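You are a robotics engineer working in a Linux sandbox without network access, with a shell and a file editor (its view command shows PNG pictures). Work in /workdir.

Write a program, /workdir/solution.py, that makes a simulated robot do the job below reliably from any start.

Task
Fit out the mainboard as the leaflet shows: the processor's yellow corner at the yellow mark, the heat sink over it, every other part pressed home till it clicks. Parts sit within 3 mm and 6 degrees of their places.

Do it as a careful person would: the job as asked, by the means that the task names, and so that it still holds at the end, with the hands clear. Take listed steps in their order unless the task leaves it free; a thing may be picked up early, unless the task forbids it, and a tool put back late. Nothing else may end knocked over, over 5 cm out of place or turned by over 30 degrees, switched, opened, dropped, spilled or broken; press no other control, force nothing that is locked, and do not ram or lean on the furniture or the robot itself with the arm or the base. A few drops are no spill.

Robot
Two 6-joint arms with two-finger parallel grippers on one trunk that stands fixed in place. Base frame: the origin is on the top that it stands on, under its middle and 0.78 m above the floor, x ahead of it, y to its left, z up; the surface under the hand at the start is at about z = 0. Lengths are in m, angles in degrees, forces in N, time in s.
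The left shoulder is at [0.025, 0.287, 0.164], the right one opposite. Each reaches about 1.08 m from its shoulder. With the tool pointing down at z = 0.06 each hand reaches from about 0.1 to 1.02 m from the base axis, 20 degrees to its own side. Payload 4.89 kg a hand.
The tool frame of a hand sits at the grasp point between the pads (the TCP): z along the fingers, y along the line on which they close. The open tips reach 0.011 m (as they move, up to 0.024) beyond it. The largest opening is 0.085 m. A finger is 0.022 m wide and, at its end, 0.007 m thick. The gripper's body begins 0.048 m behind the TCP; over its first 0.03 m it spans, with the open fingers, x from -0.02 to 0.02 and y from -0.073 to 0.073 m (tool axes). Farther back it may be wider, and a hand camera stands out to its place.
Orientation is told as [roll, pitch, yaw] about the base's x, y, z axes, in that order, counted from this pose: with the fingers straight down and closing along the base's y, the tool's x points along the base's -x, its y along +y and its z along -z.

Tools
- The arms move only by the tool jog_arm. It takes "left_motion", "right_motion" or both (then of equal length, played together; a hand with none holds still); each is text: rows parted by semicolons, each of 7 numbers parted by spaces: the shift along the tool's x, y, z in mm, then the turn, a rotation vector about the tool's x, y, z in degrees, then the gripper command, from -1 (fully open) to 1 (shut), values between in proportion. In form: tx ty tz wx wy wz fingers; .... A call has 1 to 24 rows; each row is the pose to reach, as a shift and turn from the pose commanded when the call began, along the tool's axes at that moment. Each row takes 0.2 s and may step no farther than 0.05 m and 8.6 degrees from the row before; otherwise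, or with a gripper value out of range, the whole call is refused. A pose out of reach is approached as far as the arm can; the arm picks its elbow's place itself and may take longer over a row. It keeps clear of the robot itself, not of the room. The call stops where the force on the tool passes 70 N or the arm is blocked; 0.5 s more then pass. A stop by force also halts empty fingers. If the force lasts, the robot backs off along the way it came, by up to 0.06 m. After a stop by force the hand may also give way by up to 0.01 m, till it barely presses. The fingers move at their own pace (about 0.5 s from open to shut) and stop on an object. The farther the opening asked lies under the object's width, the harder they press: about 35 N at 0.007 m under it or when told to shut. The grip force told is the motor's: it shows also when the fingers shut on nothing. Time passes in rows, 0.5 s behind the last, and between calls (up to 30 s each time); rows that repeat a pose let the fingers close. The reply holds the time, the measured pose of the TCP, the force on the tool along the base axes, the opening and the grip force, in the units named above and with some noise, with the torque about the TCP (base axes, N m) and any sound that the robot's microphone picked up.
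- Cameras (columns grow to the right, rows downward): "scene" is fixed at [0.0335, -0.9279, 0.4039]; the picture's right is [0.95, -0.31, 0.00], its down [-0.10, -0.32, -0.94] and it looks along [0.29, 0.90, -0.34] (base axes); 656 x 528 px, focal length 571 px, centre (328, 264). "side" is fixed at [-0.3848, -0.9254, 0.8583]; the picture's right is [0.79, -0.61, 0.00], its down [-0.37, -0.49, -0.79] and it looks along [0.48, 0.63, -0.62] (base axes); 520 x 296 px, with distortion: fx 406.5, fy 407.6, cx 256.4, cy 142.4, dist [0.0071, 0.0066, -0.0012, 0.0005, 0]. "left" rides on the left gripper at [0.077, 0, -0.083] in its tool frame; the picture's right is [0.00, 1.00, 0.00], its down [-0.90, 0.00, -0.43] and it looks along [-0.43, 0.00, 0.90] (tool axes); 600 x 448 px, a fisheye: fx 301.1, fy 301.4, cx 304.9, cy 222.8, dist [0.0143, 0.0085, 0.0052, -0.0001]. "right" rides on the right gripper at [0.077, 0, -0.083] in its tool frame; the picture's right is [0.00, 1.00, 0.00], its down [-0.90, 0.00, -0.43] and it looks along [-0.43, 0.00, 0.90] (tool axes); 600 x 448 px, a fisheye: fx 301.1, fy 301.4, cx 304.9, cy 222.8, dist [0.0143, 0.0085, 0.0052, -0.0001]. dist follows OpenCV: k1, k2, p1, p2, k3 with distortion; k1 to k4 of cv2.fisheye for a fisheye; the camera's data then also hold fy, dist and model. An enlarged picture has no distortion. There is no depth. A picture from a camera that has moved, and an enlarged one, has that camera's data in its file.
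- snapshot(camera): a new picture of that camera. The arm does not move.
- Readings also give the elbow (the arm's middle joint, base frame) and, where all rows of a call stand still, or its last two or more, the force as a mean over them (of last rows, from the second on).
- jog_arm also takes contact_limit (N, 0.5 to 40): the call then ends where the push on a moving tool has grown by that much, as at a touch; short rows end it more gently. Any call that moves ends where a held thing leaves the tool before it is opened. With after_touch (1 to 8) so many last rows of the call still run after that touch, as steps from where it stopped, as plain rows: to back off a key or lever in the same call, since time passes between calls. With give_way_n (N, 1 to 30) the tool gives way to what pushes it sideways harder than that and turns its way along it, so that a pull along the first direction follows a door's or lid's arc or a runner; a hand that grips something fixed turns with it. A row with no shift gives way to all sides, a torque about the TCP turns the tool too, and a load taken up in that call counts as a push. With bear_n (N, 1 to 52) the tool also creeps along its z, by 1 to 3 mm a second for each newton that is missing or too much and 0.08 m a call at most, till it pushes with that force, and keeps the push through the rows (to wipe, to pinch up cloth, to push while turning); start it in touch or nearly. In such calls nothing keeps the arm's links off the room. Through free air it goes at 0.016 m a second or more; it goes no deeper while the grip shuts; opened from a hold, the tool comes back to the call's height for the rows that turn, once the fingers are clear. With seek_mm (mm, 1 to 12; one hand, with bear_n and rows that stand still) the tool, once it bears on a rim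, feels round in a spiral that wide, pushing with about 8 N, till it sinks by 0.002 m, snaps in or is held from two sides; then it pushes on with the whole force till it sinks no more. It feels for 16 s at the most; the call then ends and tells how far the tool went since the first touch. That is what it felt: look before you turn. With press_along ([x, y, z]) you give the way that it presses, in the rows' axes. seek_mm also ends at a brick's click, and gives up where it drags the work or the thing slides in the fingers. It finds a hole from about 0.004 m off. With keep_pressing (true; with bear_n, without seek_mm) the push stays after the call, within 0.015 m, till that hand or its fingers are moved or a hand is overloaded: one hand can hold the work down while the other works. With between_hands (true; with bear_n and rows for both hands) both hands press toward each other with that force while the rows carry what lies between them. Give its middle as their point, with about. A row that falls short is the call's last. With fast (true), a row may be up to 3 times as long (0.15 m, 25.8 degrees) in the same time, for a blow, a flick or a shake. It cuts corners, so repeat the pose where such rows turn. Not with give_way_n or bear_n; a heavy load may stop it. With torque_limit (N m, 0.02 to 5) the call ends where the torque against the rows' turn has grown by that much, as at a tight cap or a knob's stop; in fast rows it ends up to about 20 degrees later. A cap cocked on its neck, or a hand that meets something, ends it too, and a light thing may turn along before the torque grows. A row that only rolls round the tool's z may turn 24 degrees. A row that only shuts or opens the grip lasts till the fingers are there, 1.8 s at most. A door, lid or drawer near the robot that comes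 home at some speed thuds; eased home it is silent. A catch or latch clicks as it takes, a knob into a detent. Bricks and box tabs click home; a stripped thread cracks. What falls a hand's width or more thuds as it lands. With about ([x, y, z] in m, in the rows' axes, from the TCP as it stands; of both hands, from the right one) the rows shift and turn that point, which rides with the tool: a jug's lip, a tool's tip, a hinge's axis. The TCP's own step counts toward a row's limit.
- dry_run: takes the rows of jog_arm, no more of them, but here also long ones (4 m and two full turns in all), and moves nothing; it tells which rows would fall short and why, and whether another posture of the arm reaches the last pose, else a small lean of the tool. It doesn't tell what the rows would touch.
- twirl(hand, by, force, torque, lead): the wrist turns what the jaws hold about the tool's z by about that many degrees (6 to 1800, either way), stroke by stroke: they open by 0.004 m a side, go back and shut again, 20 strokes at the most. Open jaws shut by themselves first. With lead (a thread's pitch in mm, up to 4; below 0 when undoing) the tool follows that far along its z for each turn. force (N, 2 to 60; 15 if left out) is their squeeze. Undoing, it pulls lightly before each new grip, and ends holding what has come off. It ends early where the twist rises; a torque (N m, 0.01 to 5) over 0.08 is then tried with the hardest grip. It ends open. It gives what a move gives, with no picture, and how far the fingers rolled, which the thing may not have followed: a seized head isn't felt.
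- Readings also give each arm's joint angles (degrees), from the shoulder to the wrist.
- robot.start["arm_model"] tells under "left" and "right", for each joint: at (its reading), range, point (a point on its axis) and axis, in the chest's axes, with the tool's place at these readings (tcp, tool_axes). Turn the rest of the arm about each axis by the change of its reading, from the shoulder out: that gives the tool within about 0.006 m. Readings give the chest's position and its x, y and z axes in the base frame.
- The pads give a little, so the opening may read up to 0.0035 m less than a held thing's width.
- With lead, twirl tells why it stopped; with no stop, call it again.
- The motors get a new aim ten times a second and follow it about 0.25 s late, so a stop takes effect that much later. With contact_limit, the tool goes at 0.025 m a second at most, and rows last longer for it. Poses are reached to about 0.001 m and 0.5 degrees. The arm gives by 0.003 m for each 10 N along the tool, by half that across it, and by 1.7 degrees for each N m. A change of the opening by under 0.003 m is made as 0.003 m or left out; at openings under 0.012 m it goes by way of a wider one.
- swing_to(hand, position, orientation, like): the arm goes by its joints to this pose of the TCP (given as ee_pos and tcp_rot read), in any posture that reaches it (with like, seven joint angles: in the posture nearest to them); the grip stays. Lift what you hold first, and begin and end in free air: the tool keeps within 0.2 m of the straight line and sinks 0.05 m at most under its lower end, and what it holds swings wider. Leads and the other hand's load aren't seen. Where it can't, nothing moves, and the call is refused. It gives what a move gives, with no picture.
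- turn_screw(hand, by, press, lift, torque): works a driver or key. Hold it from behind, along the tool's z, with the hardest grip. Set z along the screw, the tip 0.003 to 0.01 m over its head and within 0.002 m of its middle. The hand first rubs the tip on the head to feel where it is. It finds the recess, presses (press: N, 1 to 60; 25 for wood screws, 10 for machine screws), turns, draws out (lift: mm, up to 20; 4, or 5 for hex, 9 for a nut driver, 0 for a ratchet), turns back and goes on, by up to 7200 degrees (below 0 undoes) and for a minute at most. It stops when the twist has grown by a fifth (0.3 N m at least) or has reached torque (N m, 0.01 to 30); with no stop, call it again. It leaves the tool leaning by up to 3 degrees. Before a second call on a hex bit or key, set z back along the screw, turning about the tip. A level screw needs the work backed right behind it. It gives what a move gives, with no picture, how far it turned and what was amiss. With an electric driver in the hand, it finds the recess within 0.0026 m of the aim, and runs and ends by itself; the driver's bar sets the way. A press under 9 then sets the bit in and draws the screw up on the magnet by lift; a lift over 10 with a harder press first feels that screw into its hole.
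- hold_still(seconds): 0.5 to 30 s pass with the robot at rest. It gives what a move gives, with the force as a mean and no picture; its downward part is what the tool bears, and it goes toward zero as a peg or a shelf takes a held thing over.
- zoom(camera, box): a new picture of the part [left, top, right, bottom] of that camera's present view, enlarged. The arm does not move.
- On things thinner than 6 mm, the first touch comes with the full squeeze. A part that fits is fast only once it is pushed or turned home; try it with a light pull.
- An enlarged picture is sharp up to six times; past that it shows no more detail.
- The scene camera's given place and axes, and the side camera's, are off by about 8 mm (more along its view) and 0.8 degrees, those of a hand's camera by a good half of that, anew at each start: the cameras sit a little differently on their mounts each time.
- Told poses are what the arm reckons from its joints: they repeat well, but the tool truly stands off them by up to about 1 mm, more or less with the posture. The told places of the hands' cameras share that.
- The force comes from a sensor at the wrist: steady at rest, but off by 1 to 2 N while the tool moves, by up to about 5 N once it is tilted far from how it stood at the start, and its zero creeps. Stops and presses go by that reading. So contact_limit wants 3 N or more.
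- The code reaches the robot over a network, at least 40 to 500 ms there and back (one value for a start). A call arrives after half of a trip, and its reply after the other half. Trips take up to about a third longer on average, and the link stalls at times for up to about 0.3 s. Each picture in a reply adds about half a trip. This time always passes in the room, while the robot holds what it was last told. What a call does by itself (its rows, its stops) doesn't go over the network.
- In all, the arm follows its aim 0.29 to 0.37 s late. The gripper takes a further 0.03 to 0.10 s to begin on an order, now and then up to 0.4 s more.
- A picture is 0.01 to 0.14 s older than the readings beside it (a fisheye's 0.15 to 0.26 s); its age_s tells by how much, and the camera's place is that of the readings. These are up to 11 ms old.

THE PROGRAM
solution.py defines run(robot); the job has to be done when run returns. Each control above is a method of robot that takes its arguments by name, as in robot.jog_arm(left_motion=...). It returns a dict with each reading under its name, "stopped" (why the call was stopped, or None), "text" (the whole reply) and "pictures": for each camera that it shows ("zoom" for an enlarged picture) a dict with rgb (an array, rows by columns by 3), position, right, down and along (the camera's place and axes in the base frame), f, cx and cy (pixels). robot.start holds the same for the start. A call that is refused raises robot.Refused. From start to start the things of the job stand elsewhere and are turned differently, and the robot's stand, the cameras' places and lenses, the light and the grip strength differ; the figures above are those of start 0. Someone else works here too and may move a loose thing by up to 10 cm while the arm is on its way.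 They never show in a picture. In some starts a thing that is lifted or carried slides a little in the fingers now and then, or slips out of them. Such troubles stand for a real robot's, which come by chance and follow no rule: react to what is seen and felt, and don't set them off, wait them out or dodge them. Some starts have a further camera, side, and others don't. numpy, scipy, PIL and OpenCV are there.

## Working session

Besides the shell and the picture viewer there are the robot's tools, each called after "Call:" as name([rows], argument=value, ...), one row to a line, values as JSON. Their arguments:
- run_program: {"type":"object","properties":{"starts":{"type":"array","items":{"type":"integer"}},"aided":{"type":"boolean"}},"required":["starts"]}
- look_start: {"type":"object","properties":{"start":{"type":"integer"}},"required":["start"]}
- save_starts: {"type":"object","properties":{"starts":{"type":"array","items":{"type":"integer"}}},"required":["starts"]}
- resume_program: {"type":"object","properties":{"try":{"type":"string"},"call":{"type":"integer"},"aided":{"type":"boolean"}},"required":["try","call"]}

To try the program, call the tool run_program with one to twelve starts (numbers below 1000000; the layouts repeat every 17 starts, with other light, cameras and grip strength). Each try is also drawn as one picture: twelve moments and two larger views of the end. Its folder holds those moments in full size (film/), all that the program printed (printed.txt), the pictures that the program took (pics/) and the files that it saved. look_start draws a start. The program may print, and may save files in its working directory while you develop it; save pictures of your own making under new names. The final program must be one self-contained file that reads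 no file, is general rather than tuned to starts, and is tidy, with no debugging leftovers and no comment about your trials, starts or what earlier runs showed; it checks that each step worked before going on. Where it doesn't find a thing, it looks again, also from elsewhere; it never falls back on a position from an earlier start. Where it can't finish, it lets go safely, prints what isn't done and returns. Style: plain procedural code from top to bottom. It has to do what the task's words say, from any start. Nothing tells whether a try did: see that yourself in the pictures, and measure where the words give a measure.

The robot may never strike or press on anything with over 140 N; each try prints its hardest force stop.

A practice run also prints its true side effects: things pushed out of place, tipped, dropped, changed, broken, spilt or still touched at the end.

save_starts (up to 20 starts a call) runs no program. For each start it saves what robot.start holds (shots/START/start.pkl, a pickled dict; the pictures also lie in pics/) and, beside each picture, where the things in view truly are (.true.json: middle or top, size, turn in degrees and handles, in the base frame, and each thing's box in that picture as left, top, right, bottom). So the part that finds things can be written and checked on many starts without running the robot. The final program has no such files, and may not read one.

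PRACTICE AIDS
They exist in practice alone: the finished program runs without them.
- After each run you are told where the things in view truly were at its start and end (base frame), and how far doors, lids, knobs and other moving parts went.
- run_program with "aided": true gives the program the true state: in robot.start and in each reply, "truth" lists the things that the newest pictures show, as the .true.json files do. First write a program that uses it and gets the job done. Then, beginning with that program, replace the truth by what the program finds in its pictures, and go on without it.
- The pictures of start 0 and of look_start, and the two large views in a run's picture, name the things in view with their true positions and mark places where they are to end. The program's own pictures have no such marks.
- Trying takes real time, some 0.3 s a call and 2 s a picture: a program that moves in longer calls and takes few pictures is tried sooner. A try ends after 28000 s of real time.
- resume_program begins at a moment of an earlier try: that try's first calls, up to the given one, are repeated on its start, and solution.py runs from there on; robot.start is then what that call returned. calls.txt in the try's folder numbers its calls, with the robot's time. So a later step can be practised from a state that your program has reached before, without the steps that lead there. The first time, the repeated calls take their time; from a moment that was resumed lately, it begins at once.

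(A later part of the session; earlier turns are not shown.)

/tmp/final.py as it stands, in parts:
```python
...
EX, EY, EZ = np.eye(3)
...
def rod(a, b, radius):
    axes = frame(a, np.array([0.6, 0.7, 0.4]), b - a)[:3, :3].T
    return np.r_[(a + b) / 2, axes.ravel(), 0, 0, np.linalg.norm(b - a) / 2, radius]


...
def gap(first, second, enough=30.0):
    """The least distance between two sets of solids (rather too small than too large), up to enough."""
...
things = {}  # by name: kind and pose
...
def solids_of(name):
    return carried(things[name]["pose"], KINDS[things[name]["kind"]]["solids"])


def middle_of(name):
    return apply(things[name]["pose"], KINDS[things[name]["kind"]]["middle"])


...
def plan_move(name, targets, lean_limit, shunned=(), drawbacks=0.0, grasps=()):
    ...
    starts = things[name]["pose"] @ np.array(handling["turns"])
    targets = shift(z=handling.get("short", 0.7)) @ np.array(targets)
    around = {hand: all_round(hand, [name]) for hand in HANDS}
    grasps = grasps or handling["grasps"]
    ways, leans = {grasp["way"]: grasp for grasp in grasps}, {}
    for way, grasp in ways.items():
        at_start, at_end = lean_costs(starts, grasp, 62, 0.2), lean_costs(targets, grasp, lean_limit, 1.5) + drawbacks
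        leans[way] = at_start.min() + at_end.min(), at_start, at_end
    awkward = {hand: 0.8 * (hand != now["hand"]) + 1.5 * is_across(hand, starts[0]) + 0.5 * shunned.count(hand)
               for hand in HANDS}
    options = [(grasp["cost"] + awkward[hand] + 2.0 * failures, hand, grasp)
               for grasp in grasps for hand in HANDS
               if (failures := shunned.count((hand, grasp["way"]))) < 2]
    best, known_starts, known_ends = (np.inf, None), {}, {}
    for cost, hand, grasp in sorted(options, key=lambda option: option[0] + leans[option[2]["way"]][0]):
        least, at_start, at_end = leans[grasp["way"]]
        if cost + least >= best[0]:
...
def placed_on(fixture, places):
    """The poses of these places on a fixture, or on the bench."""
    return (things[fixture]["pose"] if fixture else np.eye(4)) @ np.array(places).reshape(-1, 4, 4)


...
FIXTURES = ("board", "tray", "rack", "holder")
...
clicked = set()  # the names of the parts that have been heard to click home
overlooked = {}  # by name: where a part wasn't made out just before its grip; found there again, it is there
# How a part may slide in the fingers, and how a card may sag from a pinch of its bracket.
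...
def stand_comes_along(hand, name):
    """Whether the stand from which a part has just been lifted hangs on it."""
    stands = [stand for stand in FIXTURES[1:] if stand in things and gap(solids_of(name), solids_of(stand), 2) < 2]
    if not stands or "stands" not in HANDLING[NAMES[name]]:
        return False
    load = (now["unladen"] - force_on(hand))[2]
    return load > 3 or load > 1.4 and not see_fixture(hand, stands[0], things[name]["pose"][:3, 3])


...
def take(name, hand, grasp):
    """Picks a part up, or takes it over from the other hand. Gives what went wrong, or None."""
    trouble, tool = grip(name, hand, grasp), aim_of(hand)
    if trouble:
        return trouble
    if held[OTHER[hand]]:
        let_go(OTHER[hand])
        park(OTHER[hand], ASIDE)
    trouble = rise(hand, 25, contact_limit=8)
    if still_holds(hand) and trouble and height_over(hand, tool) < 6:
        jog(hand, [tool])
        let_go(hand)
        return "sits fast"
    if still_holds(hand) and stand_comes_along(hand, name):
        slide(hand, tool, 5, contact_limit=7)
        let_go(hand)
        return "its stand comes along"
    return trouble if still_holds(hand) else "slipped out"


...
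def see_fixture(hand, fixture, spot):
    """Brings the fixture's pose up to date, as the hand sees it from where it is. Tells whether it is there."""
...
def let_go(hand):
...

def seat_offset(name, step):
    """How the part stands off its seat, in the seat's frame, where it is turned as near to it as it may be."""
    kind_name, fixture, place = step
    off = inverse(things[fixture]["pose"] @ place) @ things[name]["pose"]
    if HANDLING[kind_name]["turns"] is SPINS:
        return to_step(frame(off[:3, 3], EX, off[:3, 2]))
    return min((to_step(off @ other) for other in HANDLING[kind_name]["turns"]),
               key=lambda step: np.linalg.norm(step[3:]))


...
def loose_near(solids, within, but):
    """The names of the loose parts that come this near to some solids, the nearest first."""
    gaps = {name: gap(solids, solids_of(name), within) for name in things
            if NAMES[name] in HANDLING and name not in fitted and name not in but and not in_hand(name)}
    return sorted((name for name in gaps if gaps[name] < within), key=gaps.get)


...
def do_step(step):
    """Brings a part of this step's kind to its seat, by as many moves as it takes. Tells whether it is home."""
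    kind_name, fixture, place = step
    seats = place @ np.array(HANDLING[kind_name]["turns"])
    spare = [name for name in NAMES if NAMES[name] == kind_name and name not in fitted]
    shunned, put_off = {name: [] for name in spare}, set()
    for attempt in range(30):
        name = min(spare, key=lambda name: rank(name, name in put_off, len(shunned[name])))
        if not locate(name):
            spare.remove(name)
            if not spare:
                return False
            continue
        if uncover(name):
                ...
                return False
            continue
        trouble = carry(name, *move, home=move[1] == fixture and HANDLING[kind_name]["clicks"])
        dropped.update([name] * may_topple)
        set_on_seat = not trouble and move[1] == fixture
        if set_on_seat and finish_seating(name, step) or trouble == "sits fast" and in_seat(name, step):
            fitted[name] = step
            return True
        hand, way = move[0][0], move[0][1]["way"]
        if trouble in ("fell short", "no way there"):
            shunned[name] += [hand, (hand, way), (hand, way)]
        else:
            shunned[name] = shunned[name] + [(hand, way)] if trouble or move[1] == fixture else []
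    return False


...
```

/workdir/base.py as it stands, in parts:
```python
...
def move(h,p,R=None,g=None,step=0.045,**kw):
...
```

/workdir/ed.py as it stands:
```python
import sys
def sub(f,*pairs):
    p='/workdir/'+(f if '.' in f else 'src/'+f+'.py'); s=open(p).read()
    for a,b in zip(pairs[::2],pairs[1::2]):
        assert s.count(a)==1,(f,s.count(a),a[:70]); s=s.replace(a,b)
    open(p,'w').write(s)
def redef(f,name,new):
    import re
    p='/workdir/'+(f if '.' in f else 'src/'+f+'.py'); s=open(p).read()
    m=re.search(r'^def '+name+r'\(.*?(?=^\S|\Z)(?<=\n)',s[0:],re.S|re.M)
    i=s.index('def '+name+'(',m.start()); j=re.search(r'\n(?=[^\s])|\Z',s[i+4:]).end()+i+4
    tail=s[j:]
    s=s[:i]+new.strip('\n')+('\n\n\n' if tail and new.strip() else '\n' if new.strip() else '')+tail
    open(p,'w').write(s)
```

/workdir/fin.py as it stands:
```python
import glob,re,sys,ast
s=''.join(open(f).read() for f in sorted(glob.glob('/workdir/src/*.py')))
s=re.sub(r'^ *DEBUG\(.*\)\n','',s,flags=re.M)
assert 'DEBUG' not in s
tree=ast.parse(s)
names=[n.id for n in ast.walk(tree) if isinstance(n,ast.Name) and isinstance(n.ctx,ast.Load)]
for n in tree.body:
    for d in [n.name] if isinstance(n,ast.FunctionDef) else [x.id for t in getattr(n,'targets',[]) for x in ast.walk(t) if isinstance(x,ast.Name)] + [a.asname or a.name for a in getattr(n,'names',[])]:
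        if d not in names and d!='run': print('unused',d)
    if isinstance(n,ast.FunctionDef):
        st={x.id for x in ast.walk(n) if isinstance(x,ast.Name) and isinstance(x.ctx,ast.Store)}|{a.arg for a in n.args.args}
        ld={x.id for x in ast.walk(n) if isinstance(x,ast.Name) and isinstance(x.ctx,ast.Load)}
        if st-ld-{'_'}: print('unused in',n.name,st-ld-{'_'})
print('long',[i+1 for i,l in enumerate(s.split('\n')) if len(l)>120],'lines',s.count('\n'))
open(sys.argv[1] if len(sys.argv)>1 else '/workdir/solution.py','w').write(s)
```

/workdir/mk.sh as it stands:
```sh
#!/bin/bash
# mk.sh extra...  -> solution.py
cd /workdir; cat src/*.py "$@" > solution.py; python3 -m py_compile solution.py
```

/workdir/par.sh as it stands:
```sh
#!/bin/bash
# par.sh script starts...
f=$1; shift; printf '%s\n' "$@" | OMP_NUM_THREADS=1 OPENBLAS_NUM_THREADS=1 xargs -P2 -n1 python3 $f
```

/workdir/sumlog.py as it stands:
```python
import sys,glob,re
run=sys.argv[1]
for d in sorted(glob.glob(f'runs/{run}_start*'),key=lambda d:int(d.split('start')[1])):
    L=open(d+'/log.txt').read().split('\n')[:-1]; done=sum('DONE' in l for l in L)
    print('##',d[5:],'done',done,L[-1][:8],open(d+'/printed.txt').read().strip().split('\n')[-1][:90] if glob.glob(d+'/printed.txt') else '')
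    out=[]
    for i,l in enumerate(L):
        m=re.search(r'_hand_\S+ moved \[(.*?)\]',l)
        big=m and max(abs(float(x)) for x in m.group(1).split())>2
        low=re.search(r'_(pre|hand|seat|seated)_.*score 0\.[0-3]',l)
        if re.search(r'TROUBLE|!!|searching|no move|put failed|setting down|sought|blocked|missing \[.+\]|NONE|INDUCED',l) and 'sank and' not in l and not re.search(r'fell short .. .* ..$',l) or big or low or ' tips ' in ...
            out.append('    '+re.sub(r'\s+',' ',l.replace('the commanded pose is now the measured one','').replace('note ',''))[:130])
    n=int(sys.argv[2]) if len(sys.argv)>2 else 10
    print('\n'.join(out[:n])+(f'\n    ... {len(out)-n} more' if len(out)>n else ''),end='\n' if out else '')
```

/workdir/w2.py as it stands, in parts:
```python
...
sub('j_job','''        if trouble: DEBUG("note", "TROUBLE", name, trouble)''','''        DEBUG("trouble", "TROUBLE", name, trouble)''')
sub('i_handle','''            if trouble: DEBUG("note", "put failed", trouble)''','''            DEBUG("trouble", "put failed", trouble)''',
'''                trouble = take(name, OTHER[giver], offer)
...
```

```bash
cd /workdir && python3 - <<'E'
from ed import *
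sub('i_handle','''overlooked = {}''','''put_back = []  # the names of the parts that have been put back because their stand seemed to hang on them
overlooked = {}''','''    """Whether the stand from which a part has just been lifted hangs on it."""''',
'''    """Whether the stand from which a part has just been lifted hangs on it. A light load alone is no sure sign."""''',
'''    return load > 3 or load > 1.4 and not see_fixture(hand, stands[0], things[name]["pose"][:3, 3])
''','''    in_doubt = load > 1.4 and put_back.count(name) < 2
    return load > 3 or in_doubt and not see_fixture(hand, stands[0], things[name]["pose"][:3, 3])
''','''        let_go(hand)
        return "its stand comes along"''','''        let_go(hand)
        put_back.append(name)
        return "its stand comes along"''')
sub('g_plan','0.5 * shunned.count(hand)','0.8 * shunned.count(hand)')
sub('j_job','''def seat_offset(name, step):''','''def check_neighbours(spots, checked):
    """Makes sure of the things near spots at which something was in the way, for one may have been moved there."""
    probes = np.array([rod(spot, spot + EZ, 0) for spot in spots])
    for name in [*FIXTURES[1:], *loose_near(probes, 100, ())]:
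        if name in things and name not in checked and gap(probes, solids_of(name), 100) < 100:
            checked.add(name)
            (follow if name in FIXTURES else locate)(name)


def seat_offset(name, step):''','''    shunned, put_off = {name: [] for name in spare}, set()''','''    shunned, put_off, checked = {name: [] for name in spare}, set(), set()''',
'''        hand, way = move[0][0], move[0][1]["way"]
''','''        if trouble == "something in the way":
            check_neighbours([middle_of(name), placed_on(*move[1:])[move[0][3], :3, 3]], checked)
        hand, way = move[0][0], move[0][1]["way"]
''')
E
python3 fin.py /tmp/final.py; cat src/f_look.py
```

```text
long [] lines 2593


# ---------------------------------------------------------------- looking with a hand's camera

CAMERA = frame([77, 0, -83], EY, np.array([-0.4292, 0, 0.9033]))  # in the tool's frame, as drawn
mount = dict(left=CAMERA, right=CAMERA)  # how each camera truly sits


def zoom(hand, points):
    """An enlarged picture that takes in these points."""
    lens, tool = now["robot"].start["pictures"][hand], tool_of(hand)
    wide = dict(pose=tool @ mount[hand], f=np.array([lens["f"], lens["fy"]]),
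                centre=np.array([lens["cx"], lens["cy"]]), dist=list(lens["dist"]))
    pixels, size = project(wide, points), np.array(lens["rgb"].shape[1::-1])
    half = np.clip(np.ptp(pixels, axis=0).max() / 2, 30, size.min() / 2)
    middle = np.clip((pixels.min(axis=0) + pixels.max(axis=0)) / 2, half, size - half)
    picture = call("zoom", camera=hand, box=np.r_[middle - half, middle + half].tolist())["pictures"]["zoom"]
    return dict(rgb=picture["rgb"], f=picture["f"], centre=np.array([picture["cx"], picture["cy"]]) - 0.5,
                pose=wide["pose"], hand=hand, tool=tool, opening=opening_of(hand), subject=points, covers=[],
                arms=np.vstack([arm_at(side, joints_of(side))[1] for side in HANDS]))


def ball(centre, radius):
    return centre + radius * np.vstack([np.eye(3), -np.eye(3)])


def with_covers(view, name):
    """Notes in the view what may stand in front of this thing."""
    load = held[view["hand"]]
    own = finger_solids(view["opening"], view["opening"])
    if load and load[0] != name:
        own = np.vstack([own, carried(load[1], KINDS[things[load[0]]["kind"]]["solids"])])
    view["covers"] = np.vstack([on_bench([name]), carried(view["tool"], own), other_arm(view["hand"])])
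    return view


def best_fit(shape, starts, views, slack, axes, favour, reaches=(2.0, 1.2, 0.7, 0.5)):
    """The best pose and score of a shape fitted from the first of these poses on and, less favoured, from the rest."""
    fits = [fit_edges(shape, start, views, slack, reaches, axes) for start in starts]
    return fits[np.argmax([score * (favour if number else 1) for number, (_, score) in enumerate(fits)])]


def fit_thing(name, views, slack, axes, starts=(), favour=0.65, **options):
    """Fits a thing to these views, from its known pose on and from these others."""
    return best_fit(KINDS[things[name]["kind"]]["shape"], [things[name]["pose"], *starts],
                    [with_covers(view, name) for view in views], slack, axes, favour, **options)


def round_about(pose, by=2.5):
    return [shift(*apply(quarter, by * EX)) @ pose for quarter in QUARTERS]


def aimed_at(centre, distance, slant, azimuth):
    """The tool's pose when its camera looks at this point from there."""
    side = turn(EZ, azimuth)
    toward = (side @ turn(EY, slant))[:3, 2]
    return frame(centre + distance * toward, -side[:3, 1], -toward) @ inverse(CAMERA)


def viewpoint(hand, points, distance, name=None, unlike=(), slants=(25, 5, 45)):
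    """The nearest pose of the tool from which the camera sees these points, from another side than those given."""
    centre, start = points.mean(axis=0), joints_of(hand)
    around, options = all_round(hand), []
    covers = np.vstack([on_bench([name]), other_arm(hand)])
    for slant in slants:
        for azimuth in range(0, 360, 20):
            tool = aimed_at(centre, distance, slant, azimuth)
            q, toward = joints_for(hand, tool), apply(tool, CAMERA[:3, 3]) - centre
            if q is not None and all(angle_between(toward, other) > 28 for other in unlike):
                options.append((np.abs(q - start).max() + 3 * abs(slant - slants[0]), tool))
    best = (np.inf, None)
    for effort, tool in sorted(options, key=lambda option: option[0]):
        if effort >= best[0]:
            break
        if gap(carried(tool, working_end(hand)), around) > 12 and arm_room(hand, tool, around) > 14:
            eye, own = apply(tool, CAMERA[:3, 3]), arm_at(hand, joints_for(hand, tool))[1][:2]
            effort += 300 * behind(np.vstack([covers, own]), points, eye).mean()
            best = min(best, (effort, tool), key=lambda option: option[0])
    return best[1]


def look_from(hand, tool, subject):
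    """A list with an enlarged picture of these points from this pose of the tool; empty if it doesn't get there."""
    if not held[hand]:
        opening_asked[hand] = WIDEST
    return [zoom(hand, subject)] if tool is not None and travel(hand, tool) is None else []


def look_round(hand, points, name=None, count=2, nearest=155):
    """Enlarged pictures of these points from several sides."""
    centre = points.mean(axis=0)
    radius = np.linalg.norm(points - centre, axis=1).max()
    views, sides = [], []
    for _ in range(count + 2):
        tools = (viewpoint(hand, points, nearest + radius + farther, name, sides) for farther in (0, 65, 165))
        tool = next((tool for tool in tools if tool is not None), None)
        if tool is None or len(views) == count:
            break
        sides.append(apply(tool, CAMERA[:3, 3]) - centre)
        views += look_from(hand, tool, ball(centre, 1.15 * radius + 10))
    return views


def outline_of(name):
    """The corners of the box round a thing, drawn in a little."""
    form = KINDS[things[name]["kind"]]
    return apply(things[name]["pose"], form["middle"] + 0.45 * form["size"] * box(-1, 1, -1, 1, -1, 1))
```

```bash
cd /workdir && ./par.sh t10.py 3 16 2>&1 | cut -c1-120; ./mk.sh dbg.py; mkdir -p bak/c16c; cp src/*.py bak/c16c
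```

```text
All parts are fitted.
3 calls 504 pics 223 clock 1087 cpu 57 regulator1>None(l-60) beeper>None(r-135) beeper>tray(l-45) pin1>tray(r-60) pin2>t
All parts are fitted.
16 calls 427 pics 195 clock 937 cpu 100 regulator1>None(r-45) regulator2>None(r-90) regulator2>None(r-60) !!('no move', 
```

Call:
run_program(starts=[120,128,130,131,132,133,134,135,136,137], aided=true)

```text
start 120: the program ran to its end; ended at 1824 s after 1161 calls; force stops 0; side effects: none; picture: runs/043_start120/film.png
truly, at the start (base frame, m): processor middle [0.28, -0.222, 0.017], turned -90.0 degrees; round heat sink middle [0.48, -0.25, 0.018], turned -84.0 degrees; chipset heat sink middle [0.149, -0.237, 0.009], turned 21.0 degrees; regulator heat sink middle [0.378, -0.187, 0.014], turned -28.0 degrees; regulator heat sink middle [0.361, -0.356, 0.015], turned -135.0 degrees; coin cell middle [0.28, -0.28, 0.017], turned -90.0 degrees; beeper middle [0.214, -0.201, 0.007], turned 176.0 degrees; red memory stick middle [0.333, 0.284, 0.026], turned -94.0 degrees; red memory stick middle [0.331, 0.257, 0.026], turned -94.0 degrees; red memory stick middle [0.329, 0.23, 0.026], turned -94.0 degrees; red memory stick middle [0.327, 0.203, 0.026], turned -94.0 degrees; push pin middle [0.53, -0.039, 0.007], turned 118.0 degrees; push pin middle [0.531, 0.076, 0.007], turned -17.0 degrees; push pin middle [0.197, -0.07, 0.007], turned -100.0 degrees; push pin middle [0.374, -0.466, 0.007], turned 137.0 degrees; processor fan middle [0.554, -0.406, 0.008], turned 171.0 degrees
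truly, at the end (base frame, m): processor middle [0.395, 0.0, 0.019], turned -90.0 degrees; round heat sink middle [0.395, -0.001, 0.039], turned -90.0 degrees; chipset heat sink middle [0.28, -0.08, 0.023], turned 90.0 degrees; regulator heat sink middle [0.46, 0.026, 0.026], turned -90.0 degrees; regulator heat sink middle [0.46, -0.026, 0.026], turned -90.0 degrees; coin cell middle [0.266, -0.026, 0.019], turned -87.0 degrees; beeper middle [0.304, -0.046, 0.022], turned 133.0 degrees; red memory stick middle [0.39, -0.066, 0.032], turned -90.0 degrees; red memory stick middle [0.39, 0.088, 0.032], turned -90.0 degrees; red memory stick middle [0.39, 0.066, 0.032], turned -90.0 degrees; red memory stick middle [0.39, -0.088, 0.032], turned -90.0 degrees; push pin middle [0.435, 0.04, 0.032], turned 41.0 degrees; push pin middle [0.355, 0.04, 0.032], turned 134.0 degrees; push pin middle [0.355, -0.04, 0.032], turned -60.0 degrees; push pin middle [0.435, -0.04, 0.033], turned 111.0 degrees; processor fan middle [0.395, -0.001, 0.059], turned 180.0 degrees
All parts are fitted.

start 128: the program ran to its end; ended at 1825 s after 1200 calls; force stops 0; side effects: none; picture: runs/043_start128/film.png
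truly, at the start (base frame, m): processor middle [0.28, -0.243, 0.017], turned -87.0 degrees; round heat sink middle [0.485, -0.233, 0.018], turned -1.0 degrees; chipset heat sink middle [0.297, -0.359, 0.017], turned 173.0 degrees; regulator heat sink middle [0.376, -0.148, 0.013], turned 177.0 degrees; regulator heat sink middle [0.38, -0.255, 0.02], turned 0.0 degrees; coin cell middle [0.284, -0.301, 0.017], turned -87.0 degrees; beeper middle [0.471, -0.347, 0.007], turned 146.0 degrees; red memory stick middle [0.231, 0.252, 0.026], turned -83.0 degrees; red memory stick middle [0.234, 0.226, 0.026], turned -83.0 degrees; red memory stick middle [0.237, 0.199, 0.026], turned -83.0 degrees; red memory stick middle [0.241, 0.172, 0.026], turned -83.0 degrees; push pin middle [0.577, -0.406, 0.007], turned 132.0 degrees; push pin middle [0.189, -0.116, 0.007], turned -61.0 degrees; push pin middle [0.254, -0.203, 0.01], turned 94.0 degrees; push pin middle [0.123, -0.259, 0.007], turned 146.0 degrees; processor fan middle [0.699, -0.243, 0.008], turned 107.0 degrees
truly, at the end (base frame, m): processor middle [0.395, 0.0, 0.019], turned -90.0 degrees; round heat sink middle [0.396, 0.0, 0.039], turned 90.0 degrees; chipset heat sink middle [0.28, -0.08, 0.023], turned -90.0 degrees; regulator heat sink middle [0.46, -0.026, 0.026], turned -90.0 degrees; regulator heat sink middle [0.46, 0.026, 0.026], turned 90.0 degrees; coin cell middle [0.266, -0.026, 0.019], turned -83.0 degrees; beeper middle [0.304, -0.046, 0.022], turned 127.0 degrees; red memory stick middle [0.39, -0.066, 0.032], turned -90.0 degrees; red memory stick middle [0.39, 0.088, 0.032], turned -90.0 degrees; red memory stick middle [0.39, 0.065, 0.032], turned -90.0 degrees; red memory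 stick middle [0.39, -0.088, 0.032], turned -90.0 degrees; push pin middle [0.355, -0.04, 0.032], turned 60.0 degrees; push pin middle [0.435, 0.04, 0.032], turned -20.0 degrees; push pin middle [0.435, -0.04, 0.032], turned 118.0 degrees; push pin middle [0.355, 0.04, 0.032], turned 154.0 degrees; processor fan middle [0.396, 0.0, 0.059], turned -180.0 degrees
All parts are fitted.

start 130: the program ran to its end; ended at 1664 s after 976 calls; force stops 0; side effects: none; picture: runs/043_start130/film.png
truly, at the start (base frame, m): processor middle [0.28, -0.245, 0.017], turned -106.0 degrees; round heat sink middle [0.485, -0.243, 0.018], turned -109.0 degrees; chipset heat sink middle [0.269, -0.392, 0.017], turned -75.0 degrees; regulator heat sink middle [0.321, -0.286, 0.02], turned -106.0 degrees; regulator heat sink middle [0.335, -0.456, 0.011], turned 129.0 degrees; coin cell middle [0.264, -0.301, 0.017], turned -106.0 degrees; beeper middle [0.402, -0.196, 0.007], turned -122.0 degrees; red memory stick middle [0.31, 0.286, 0.026], turned -90.0 degrees; red memory stick middle [0.31, 0.259, 0.026], turned -90.0 degrees; red memory stick middle [0.311, 0.232, 0.026], turned -90.0 degrees; red memory stick middle [0.311, 0.205, 0.026], turned -90.0 degrees; push pin middle [0.193, -0.128, 0.007], turned 139.0 degrees; push pin middle [0.67, -0.24, 0.007], turned 76.0 degrees; push pin middle [0.494, -0.395, 0.007], turned -10.0 degrees; push pin middle [0.316, -0.332, 0.015], turned -91.0 degrees; processor fan middle [0.471, -0.475, 0.008], turned -101.0 degrees
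truly, at the end (base frame, m): processor middle [0.395, 0.0, 0.019], turned -90.0 degrees; round heat sink middle [0.395, -0.001, 0.039], turned -90.0 degrees; chipset heat sink middle [0.28, -0.08, 0.023], turned -90.0 degrees; regulator heat sink middle [0.46, 0.026, 0.026], turned -90.0 degrees; regulator heat sink middle [0.46, -0.026, 0.026], turned -90.0 degrees; coin cell middle [0.266, -0.026, 0.019], turned -89.0 degrees; beeper middle [0.304, -0.046, 0.022], turned 112.0 degrees; red memory stick middle [0.39, -0.066, 0.032], turned -90.0 degrees; red memory stick middle [0.39, -0.088, 0.032], turned -90.0 degrees; red memory stick middle [0.39, 0.065, 0.032], turned -90.0 degrees; red memory stick middle [0.39, 0.088, 0.032], turned -90.0 degrees; push pin middle [0.435, -0.04, 0.032], turned 58.0 degrees; push pin middle [0.355, 0.04, 0.032], turned 43.0 degrees; push pin middle [0.435, 0.04, 0.032], turned 99.0 degrees; push pin middle [0.355, -0.04, 0.032], turned -58.0 degrees; processor fan middle [0.395, -0.001, 0.059], turned 0.0 degrees
All parts are fitted.

start 131: the program ran to its end; ended at 2015 s after 1395 calls; force stops 0; side effects: none; picture: runs/043_start131/film.png
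truly, at the start (base frame, m): processor middle [0.23, -0.222, 0.017], turned -90.0 degrees; round heat sink middle [0.434, -0.216, 0.018], turned 90.0 degrees; chipset heat sink middle [0.389, -0.464, 0.009], turned -78.0 degrees; regulator heat sink middle [0.292, -0.203, 0.015], turned -120.0 degrees; regulator heat sink middle [0.374, -0.3, 0.011], turned 152.0 degrees; coin cell middle [0.23, -0.28, 0.017], turned -90.0 degrees; beeper middle [0.316, -0.304, 0.015], turned -106.0 degrees; red memory stick middle [0.184, 0.302, 0.026], turned -88.0 degrees; red memory stick middle [0.185, 0.275, 0.026], turned -88.0 degrees; red memory stick middle [0.186, 0.248, 0.026], turned -88.0 degrees; red memory stick middle [0.186, 0.221, 0.026], turned -88.0 degrees; push pin middle [0.379, -0.357, 0.007], turned -85.0 degrees; push pin middle [0.111, 0.005, 0.007], turned -171.0 degrees; push pin middle [0.158, -0.14, 0.007], turned -76.0 degrees; push pin middle [0.322, -0.243, 0.015], turned -60.0 degrees; processor fan middle [0.545, -0.336, 0.008], turned -140.0 degrees
truly, at the end (base frame, m): processor middle [0.345, -0.001, 0.019], turned -90.0 degrees; round heat sink middle [0.345, -0.001, 0.039], turned 90.0 degrees; chipset heat sink middle [0.23, -0.08, 0.023], turned -90.0 degrees; regulator heat sink middle [0.41, 0.026, 0.026], turned -90.0 degrees; regulator heat sink middle [0.41, -0.026, 0.026], turned 90.0 degrees; coin cell middle [0.216, -0.026, 0.019], turned -4.0 degrees; beeper middle [0.254, -0.046, 0.022], turned -165.0 degrees; red memory stick middle [0.34, 0.065, 0.032], turned -90.0 degrees; red memory stick middle [0.34, -0.066, 0.032], turned -90.0 degrees; red memory stick middle [0.34, -0.088, 0.032], turned -90.0 degrees;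 red memory stick middle [0.34, 0.088, 0.032], turned -90.0 degrees; push pin middle [0.305, -0.04, 0.032], turned -3.0 degrees; push pin middle [0.305, 0.04, 0.032], turned 44.0 degrees; push pin middle [0.385, 0.039, 0.032], turned 12.0 degrees; push pin middle [0.385, -0.041, 0.032], turned 152.0 degrees; processor fan middle [0.345, -0.001, 0.059], turned -90.0 degrees
All parts are fitted.

start 132: the program ran to its end; ended at 2009 s after 1179 calls; force stops 0; side effects: none; picture: runs/043_start132/film.png
truly, at the start (base frame, m): processor middle [0.28, -0.272, 0.017], turned -90.0 degrees; round heat sink middle [0.485, -0.295, 0.018], turned -90.0 degrees; chipset heat sink middle [0.132, -0.272, 0.009], turned -67.0 degrees; regulator heat sink middle [0.409, -0.253, 0.013], turned -95.0 degrees; regulator heat sink middle [0.335, -0.406, 0.015], turned 84.0 degrees; coin cell middle [0.28, -0.33, 0.017], turned -90.0 degrees; beeper middle [0.486, -0.501, 0.007], turned 143.0 degrees; red memory stick middle [0.249, 0.262, 0.026], turned -100.0 degrees; red memory stick middle [0.244, 0.236, 0.026], turned -100.0 degrees; red memory stick middle [0.24, 0.209, 0.026], turned -100.0 degrees; red memory stick middle [0.235, 0.182, 0.026], turned -100.0 degrees; push pin middle [0.492, -0.437, 0.007], turned 101.0 degrees; push pin middle [0.251, -0.234, 0.007], turned -92.0 degrees; push pin middle [0.694, -0.347, 0.007], turned 26.0 degrees; push pin middle [0.159, -0.333, 0.007], turned 157.0 degrees; processor fan middle [0.574, -0.355, 0.008], turned 1.0 degrees
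truly, at the end (base frame, m): processor middle [0.395, -0.05, 0.019], turned -90.0 degrees; round heat sink middle [0.395, -0.05, 0.039], turned -90.0 degrees; chipset heat sink middle [0.28, -0.13, 0.023], turned -90.0 degrees; regulator heat sink middle [0.46, -0.024, 0.026], turned -90.0 degrees; regulator heat sink middle [0.46, -0.076, 0.026], turned -90.0 degrees; coin cell middle [0.266, -0.076, 0.019], turned 4.0 degrees; beeper middle [0.304, -0.096, 0.022], turned -67.0 degrees; red memory stick middle [0.39, -0.115, 0.032], turned -90.0 degrees; red memory stick middle [0.39, 0.038, 0.032], turned -90.0 degrees; red memory stick middle [0.39, 0.015, 0.032], turned -90.0 degrees; red memory stick middle [0.39, -0.138, 0.032], turned -90.0 degrees; push pin middle [0.435, -0.01, 0.032], turned -35.0 degrees; push pin middle [0.355, -0.09, 0.032], turned 153.0 degrees; push pin middle [0.355, -0.01, 0.032], turned 23.0 degrees; push pin middle [0.435, -0.09, 0.032], turned 166.0 degrees; processor fan middle [0.395, -0.05, 0.059], turned 0.0 degrees
All parts are fitted.

start 133: the program ran to its end; ended at 1318 s after 984 calls; force stops 0; side effects: none; picture: runs/043_start133/film.png
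truly, at the start (base frame, m): processor middle [0.28, -0.222, 0.017], turned -90.0 degrees; round heat sink middle [0.49, -0.24, 0.018], turned -73.0 degrees; chipset heat sink middle [0.147, -0.216, 0.009], turned 48.0 degrees; regulator heat sink middle [0.388, -0.164, 0.007], turned -142.0 degrees; regulator heat sink middle [0.321, -0.34, 0.015], turned -179.0 degrees; coin cell middle [0.28, -0.28, 0.017], turned -90.0 degrees; beeper middle [0.243, -0.423, 0.007], turned -148.0 degrees; red memory stick middle [0.308, 0.266, 0.026], turned -87.0 degrees; red memory stick middle [0.309, 0.239, 0.026], turned -87.0 degrees; red memory stick middle [0.31, 0.212, 0.026], turned -87.0 degrees; red memory stick middle [0.311, 0.185, 0.026], turned -87.0 degrees; push pin middle [0.179, -0.011, 0.007], turned -115.0 degrees; push pin middle [0.169, -0.329, 0.007], turned -83.0 degrees; push pin middle [0.186, -0.083, 0.007], turned -82.0 degrees; push pin middle [0.289, -0.162, 0.007], turned -157.0 degrees; processor fan middle [0.446, -0.421, 0.008], turned -173.0 degrees
truly, at the end (base frame, m): processor middle [0.396, -0.001, 0.019], turned -90.0 degrees; round heat sink middle [0.395, 0.0, 0.039], turned -90.0 degrees; chipset heat sink middle [0.28, -0.08, 0.023], turned 90.0 degrees; regulator heat sink middle [0.46, -0.026, 0.026], turned -90.0 degrees; regulator heat sink middle [0.46, 0.026, 0.026], turned -90.0 degrees; coin cell middle [0.266, -0.026, 0.019], turned -84.0 degrees; beeper middle [0.304, -0.046, 0.022], turned 125.0 degrees; red memory stick middle [0.39, -0.066, 0.032], turned -90.0 degrees; red memory stick middle [0.39, 0.066, 0.032], turned -90.0 degrees; red memory stick middle [0.39, 0.088, 0.032], turned -90.0 degrees; red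 memory stick middle [0.39, -0.088, 0.032], turned -90.0 degrees; push pin middle [0.435, 0.04, 0.032], turned -126.0 degrees; push pin middle [0.435, -0.041, 0.032], turned -121.0 degrees; push pin middle [0.355, -0.04, 0.032], turned -75.0 degrees; push pin middle [0.355, 0.04, 0.032], turned 131.0 degrees; processor fan middle [0.395, 0.0, 0.059], turned -90.0 degrees
All parts are fitted.

start 134: the program ran to its end; ended at 1906 s after 1288 calls; force stops 0; side effects: none; picture: runs/043_start134/film.png
truly, at the start (base frame, m): processor middle [0.28, -0.222, 0.017], turned -90.0 degrees; round heat sink middle [0.561, -0.25, 0.018], turned -87.0 degrees; chipset heat sink middle [0.21, -0.405, 0.009], turned -2.0 degrees; regulator heat sink middle [0.331, -0.25, 0.02], turned -90.0 degrees; regulator heat sink middle [0.329, -0.426, 0.007], turned 44.0 degrees; coin cell middle [0.28, -0.28, 0.017], turned -90.0 degrees; beeper middle [0.452, -0.471, 0.007], turned -114.0 degrees; red memory stick middle [0.275, 0.272, 0.026], turned -82.0 degrees; red memory stick middle [0.279, 0.245, 0.026], turned -82.0 degrees; red memory stick middle [0.283, 0.218, 0.026], turned -82.0 degrees; red memory stick middle [0.286, 0.192, 0.026], turned -82.0 degrees; push pin middle [0.171, -0.244, 0.007], turned 34.0 degrees; push pin middle [0.434, -0.355, 0.007], turned -169.0 degrees; push pin middle [0.345, -0.167, 0.007], turned 95.0 degrees; push pin middle [0.452, -0.142, 0.014], turned -85.0 degrees; processor fan middle [0.568, -0.386, 0.008], turned -143.0 degrees
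truly, at the end (base frame, m): processor middle [0.395, 0.0, 0.019], turned -90.0 degrees; round heat sink middle [0.395, 0.0, 0.039], turned -90.0 degrees; chipset heat sink middle [0.28, -0.08, 0.023], turned 90.0 degrees; regulator heat sink middle [0.46, 0.026, 0.026], turned -90.0 degrees; regulator heat sink middle [0.46, -0.026, 0.026], turned -90.0 degrees; coin cell middle [0.266, -0.026, 0.019], turned -93.0 degrees; beeper middle [0.304, -0.046, 0.022], turned 27.0 degrees; red memory stick middle [0.39, -0.066, 0.032], turned -90.0 degrees; red memory stick middle [0.39, 0.088, 0.032], turned -90.0 degrees; red memory stick middle [0.39, 0.065, 0.032], turned -90.0 degrees; red memory stick middle [0.39, -0.088, 0.032], turned -90.0 degrees; push pin middle [0.435, -0.04, 0.032], turned 27.0 degrees; push pin middle [0.355, -0.04, 0.032], turned 145.0 degrees; push pin middle [0.435, 0.04, 0.032], turned 56.0 degrees; push pin middle [0.355, 0.04, 0.032], turned 121.0 degrees; processor fan middle [0.395, 0.0, 0.059], turned -90.0 degrees
All parts are fitted.

start 135: the program ran to its end; ended at 1648 s after 1166 calls; force stops 0; side effects: none; picture: runs/043_start135/film.png
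truly, at the start (base frame, m): processor middle [0.28, -0.222, 0.017], turned -90.0 degrees; round heat sink middle [0.563, -0.316, 0.018], turned 81.0 degrees; chipset heat sink middle [0.296, -0.365, 0.017], turned -172.0 degrees; regulator heat sink middle [0.356, -0.317, 0.015], turned 50.0 degrees; regulator heat sink middle [0.392, -0.411, 0.011], turned 59.0 degrees; coin cell middle [0.28, -0.28, 0.017], turned -90.0 degrees; beeper middle [0.191, -0.359, 0.007], turned 68.0 degrees; red memory stick middle [0.295, 0.281, 0.026], turned -96.0 degrees; red memory stick middle [0.292, 0.254, 0.026], turned -96.0 degrees; red memory stick middle [0.289, 0.227, 0.026], turned -96.0 degrees; red memory stick middle [0.286, 0.2, 0.026], turned -96.0 degrees; push pin middle [0.404, -0.368, 0.015], turned 56.0 degrees; push pin middle [0.127, -0.174, 0.007], turned 107.0 degrees; push pin middle [0.322, -0.155, 0.007], turned 75.0 degrees; push pin middle [0.393, -0.478, 0.007], turned 62.0 degrees; processor fan middle [0.655, -0.423, 0.008], turned 169.0 degrees
truly, at the end (base frame, m): processor middle [0.395, 0.0, 0.019], turned -90.0 degrees; round heat sink middle [0.396, 0.0, 0.039], turned 90.0 degrees; chipset heat sink middle [0.28, -0.08, 0.023], turned -90.0 degrees; regulator heat sink middle [0.46, -0.026, 0.026], turned -90.0 degrees; regulator heat sink middle [0.46, 0.026, 0.026], turned 90.0 degrees; coin cell middle [0.266, -0.026, 0.019], turned -93.0 degrees; beeper middle [0.304, -0.046, 0.022], turned 155.0 degrees; red memory stick middle [0.39, -0.066, 0.032], turned -90.0 degrees; red memory stick middle [0.39, 0.088, 0.032], turned -90.0 degrees; red memory stick middle [0.39, 0.066, 0.032], turned -90.0 degrees; red memory stick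 middle [0.39, -0.088, 0.032], turned -90.0 degrees; push pin middle [0.355, -0.04, 0.032], turned 178.0 degrees; push pin middle [0.435, -0.04, 0.032], turned 121.0 degrees; push pin middle [0.355, 0.04, 0.032], turned 145.0 degrees; push pin middle [0.435, 0.04, 0.032], turned -166.0 degrees; processor fan middle [0.396, 0.0, 0.059], turned -180.0 degrees
All parts are fitted.

start 136: the program ran to its end; ended at 1780 s after 1187 calls; force stops 0; side effects: none; picture: runs/043_start136/film.png
truly, at the start (base frame, m): processor middle [0.288, -0.214, 0.017], turned -89.0 degrees; round heat sink middle [0.526, -0.253, 0.018], turned -93.0 degrees; chipset heat sink middle [0.309, -0.4, 0.013], turned -123.0 degrees; regulator heat sink middle [0.339, -0.17, 0.012], turned 10.0 degrees; regulator heat sink middle [0.335, -0.263, 0.015], turned 88.0 degrees; coin cell middle [0.289, -0.272, 0.017], turned -89.0 degrees; beeper middle [0.634, -0.313, 0.007], turned 167.0 degrees; red memory stick middle [0.233, 0.27, 0.026], turned -76.0 degrees; red memory stick middle [0.24, 0.244, 0.026], turned -76.0 degrees; red memory stick middle [0.246, 0.218, 0.026], turned -76.0 degrees; red memory stick middle [0.253, 0.192, 0.026], turned -76.0 degrees; push pin middle [0.372, -0.452, 0.007], turned -112.0 degrees; push pin middle [0.21, -0.436, 0.007], turned -57.0 degrees; push pin middle [0.509, -0.155, 0.007], turned -125.0 degrees; push pin middle [0.449, -0.173, 0.007], turned 117.0 degrees; processor fan middle [0.49, -0.385, 0.008], turned 95.0 degrees
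truly, at the end (base frame, m): processor middle [0.395, 0.0, 0.019], turned -90.0 degrees; round heat sink middle [0.396, 0.0, 0.039], turned -90.0 degrees; chipset heat sink middle [0.28, -0.08, 0.023], turned -90.0 degrees; regulator heat sink middle [0.46, -0.026, 0.026], turned 90.0 degrees; regulator heat sink middle [0.46, 0.026, 0.026], turned 90.0 degrees; coin cell middle [0.266, -0.026, 0.019], turned -96.0 degrees; beeper middle [0.304, -0.046, 0.022], turned -36.0 degrees; red memory stick middle [0.39, -0.065, 0.032], turned -90.0 degrees; red memory stick middle [0.39, -0.088, 0.032], turned -90.0 degrees; red memory stick middle [0.39, 0.088, 0.032], turned -90.0 degrees; red memory stick middle [0.39, 0.066, 0.032], turned -90.0 degrees; push pin middle [0.435, 0.04, 0.032], turned -146.0 degrees; push pin middle [0.355, 0.04, 0.032], turned -152.0 degrees; push pin middle [0.355, -0.04, 0.032], turned -81.0 degrees; push pin middle [0.435, -0.04, 0.032], turned 157.0 degrees; processor fan middle [0.396, 0.0, 0.059], turned 180.0 degrees
All parts are fitted.

start 137: the program ran to its end; ended at 1746 s after 1196 calls; force stops 0; side effects: none; picture: runs/043_start137/film.png
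truly, at the start (base frame, m): processor middle [0.28, -0.222, 0.017], turned -90.0 degrees; round heat sink middle [0.48, -0.25, 0.018], turned -84.0 degrees; chipset heat sink middle [0.149, -0.237, 0.009], turned 21.0 degrees; regulator heat sink middle [0.378, -0.187, 0.014], turned -28.0 degrees; regulator heat sink middle [0.361, -0.356, 0.015], turned -135.0 degrees; coin cell middle [0.28, -0.28, 0.017], turned -90.0 degrees; beeper middle [0.214, -0.201, 0.007], turned 176.0 degrees; red memory stick middle [0.333, 0.284, 0.026], turned -94.0 degrees; red memory stick middle [0.331, 0.257, 0.026], turned -94.0 degrees; red memory stick middle [0.329, 0.23, 0.026], turned -94.0 degrees; red memory stick middle [0.327, 0.203, 0.026], turned -94.0 degrees; push pin middle [0.53, -0.039, 0.007], turned 118.0 degrees; push pin middle [0.531, 0.076, 0.007], turned -17.0 degrees; push pin middle [0.197, -0.07, 0.007], turned -100.0 degrees; push pin middle [0.374, -0.466, 0.007], turned 137.0 degrees; processor fan middle [0.554, -0.406, 0.008], turned 171.0 degrees
truly, at the end (base frame, m): processor middle [0.395, 0.0, 0.019], turned -90.0 degrees; round heat sink middle [0.395, -0.001, 0.039], turned -90.0 degrees; chipset heat sink middle [0.28, -0.08, 0.023], turned 90.0 degrees; regulator heat sink middle [0.46, 0.026, 0.026], turned -90.0 degrees; regulator heat sink middle [0.46, -0.026, 0.026], turned -90.0 degrees; coin cell middle [0.266, -0.026, 0.019], turned -80.0 degrees; beeper middle [0.304, -0.046, 0.022], turned 130.0 degrees; red memory stick middle [0.39, -0.066, 0.032], turned -90.0 degrees; red memory stick middle [0.39, -0.088, 0.032], turned -90.0 degrees; red memory stick middle [0.39, 0.088, 0.032], turned -90.0 degrees; red memory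 stick middle [0.39, 0.065, 0.032], turned -90.0 degrees; push pin middle [0.435, 0.04, 0.032], turned 106.0 degrees; push pin middle [0.435, -0.041, 0.033], turned 148.0 degrees; push pin middle [0.355, 0.04, 0.032], turned -10.0 degrees; push pin middle [0.355, -0.04, 0.032], turned 91.0 degrees; processor fan middle [0.395, -0.001, 0.059], turned 180.0 degrees
All parts are fitted.
```

```bash
cd /workdir && python3 sumlog.py 043 2>&1 | cut -c1-220 | head -120
```

```text
## 043_start120 done 18 [1819] n All parts are fitted.
    [1559] 175_seat_board moved [-0.1 -0.2 0.1 -0. 0. -0. ] score 0.37
    [1604] tips [260.5 71.9 90.6] F [0.9 1.2 0.3] w 25.4 
    [1642] TROUBLE blue card no way there
    [1672] TROUBLE blue card no way there
    [1805] tips [300.1 46.5 94.6] F [-0.6 0.9 1.1] w 25.0 
## 043_start128 done 18 [1819] n All parts are fitted.
    [1035] TROUBLE push pin 3 no way there
    [1086] 135_hand_pin4 moved [-0.2 0.2 -0.5 0.4 0.5 -0. ] score 0.39 TRUE- [ 0.2 0.2 -1.3] tilt 6 before TRUE- [-0.1 0.3 -1.9] tilt 
    [1139] TROUBLE push pin 3 no way there
    [1167] TROUBLE push pin 3 no way there
    [1196] TROUBLE push pin 3 no way there
    [1226] TROUBLE push pin 3 no way there
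    [1255] TROUBLE push pin 3 no way there
    [1308] TROUBLE push pin 3 no way there
    [1601] setting down None [ 493.71 -274.62 11.72]
    [1612] setting down None [664.15 390.35 12.2 ]
    ... 4 more
## 043_start130 done 18 [1657] n All parts are fitted.
    [692] 070_seat_board moved [ 0. -0.1 0. -0. -0. 0. ] score 0.38
    [1532] tips [260. 71.3 91.2] F [ 1.8 -0.7 1.1] w 25.3 
    [1586] 164_seat_board moved [-0.8 -0.3 0.2 -0. 0. -0.1] score 0.24
    [1641] tips [299.5 46.7 94.7] F [ 2. -0.3 1.1] w 24.8 
## 043_start131 done 18 [2009] n All parts are fitted.
    [553] searching beeper 0
    [556] searching beeper 1
    [569] searching beeper 2
    [638] searching beeper 3
    [799] no move beeper
    [895] searching beeper 0
    [909] searching beeper 1
    [922] searching beeper 2
    [1448] no move; put off push pin 2
    [1544] no move; put off push pin 2
    ... 5 more
## 043_start132 done 18 [2003] n All parts are fitted.
    [259] !! jog left stopped in row 3 (left hand): the held thing left the tool; [] [395. -51. 47.] []
    [261] put failed something in the way
    [261] TROUBLE processor something in the way
    [261] searching processor 0
    [882] 094_hand_stick2 moved [-0.3 0.1 -0. -0.1 -0.2 -0.1] score 0.38 TRUE- [-0.7 -0.1 -5.3] tilt 0 before TRUE- [-1. 0. -5.3] tilt
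    [906] sought [ 390. -138.9 67.9] F [15.9 4. 7.7] w 5.5 [-0.1 -0.6 7.7 -0.1 -0.5 0.3]
    [909] put failed doesn't go in
    [926] 096_hand_stick2 moved [ 0.9 0.1 -4.8 0.7 -6.2 0.1] score 0.53 TRUE- [ 0.2 -0.6 0.5] tilt 6 before TRUE- [ 1.2 -0.5 -4.3] til
    [958] sought [ 393. -137.6 71.9] F [-3.8 -1. 7.8] w 5.5 [ 0. -0.3 6.9 -0.4 0.3 1.2]
    [960] put failed doesn't go in
    ... 8 more
## 043_start133 done 18 [1313] n All parts are fitted.
    [782] 107_seat_tray moved [-0.1 -0.3 -0. -0. -0. 0. ] score 0.37
    [1058] 144_seat_tray moved [ 0.3 -0. -0. -0. -0. 0.1] score 0.38
    [1058] 145_hand_pin4 moved [-0.1 0.3 0.1 0.6 0.2 0.1] score 0.28 TRUE- [ 0. -1.9 -0.7] tilt 0 before TRUE- [-0.1 -1.6 -0.5] tilt 0
    [1176] 161_seat_board moved [-0.3 -0. 0. -0. 0. -0. ] score 0.39
    [1222] tips [260.5 71.7 90.3] F [ 0.1 0.7 -0.8] w 24.8 
    [1302] tips [300.3 46.9 93.3] F [ 0.2 1. -0.8] w 25.2 
## 043_start134 done 18 [1900] n All parts are fitted.
    [265] missing ['push pin 4']
    [305] 026_seat_board moved [-0.3 0. -0.1 0. -0. 0. ] score 0.34
    [470] !! jog left fell short [] [160. 7. 32.] ['left hand out of reach, approached as far as the arm can: row 2 (row 2: the arm wo
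    [623] TROUBLE coin cell not where it was
    [651] 060_seat_board moved [-0.7 0.2 -0.2 0. 0. 0.1] score 0.31
    [1080] 116_seat_tray moved [ 0.2 -0.2 0.2 -0. 0. 0. ] score 0.39
    [1164] 127_seat_tray moved [-0.1 0.2 0. 0. -0. 0. ] score 0.37
    [1291] 142_seat_tray moved [-0.1 0.4 -0.1 0. 0. 0. ] score 0.34
    [1358] searching push pin 4 2
    [1431] searching push pin 4 3
    ... 4 more
## 043_start135 done 18 [1643] n All parts are fitted.
    [319] no move regulator heat sink 2
    [361] !! jog right fell short [] [ 276. -325. 42.] ["right hand out of reach, approached as far as the arm can: row 1 (row 1: the 
    [563] no move beeper
    [999] 120_seat_board moved [-0.4 -0.3 -0. -0. -0. 0. ] score 0.35
    [1510] tips [260.2 71. 90.4] F [ 0.8 -0.1 0.9] w 25.2 
    [1602] 192_hand_bluecard moved [-2.4 1.5 -6.8 1.9 -0.6 -0.8] score 0.51
    [1632] tips [301.1 46.3 94.3] F [0.3 0. 1.2] w 25.2 
## 043_start136 done 18 [1774] n All parts are fitted.
    [591] 069_seat_tray moved [-0.3 0.1 0. -0. -0. 0. ] score 0.37
    [883] 109_pre_pin1 moved [-0. 0. -0. -0. 0. 0.] score 0.01 TRUE- [-40.9 -40.1 0. ] tilt 90
    [883] TROUBLE push pin 1 not where it was
    [890] searching push pin 1 0
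    [1008] TROUBLE push pin 2 no way there
    [1146] TROUBLE push pin 2 no way there
    [1253] TROUBLE push pin 2 no way there
    [1281] TROUBLE push pin 2 no way there
    [1309] TROUBLE push pin 2 no way there
    [1336] TROUBLE push pin 2 no way there
    ... 4 more
## 043_start137 done 18 [1741] n All parts are fitted.
    [1483] 174_seat_board moved [-0.4 -0.2 0.1 -0. 0. -0.1] score 0.34
    [1527] tips [260.4 71.8 89.7] F [ 0.3 -1.2 1. ] w 25.3 
    [1563] TROUBLE blue card no way there
    [1600] TROUBLE blue card no way there
    [1728] tips [299.2 47.2 93.1] F [-0.7 -0.9 0.1] w 25.3 
```

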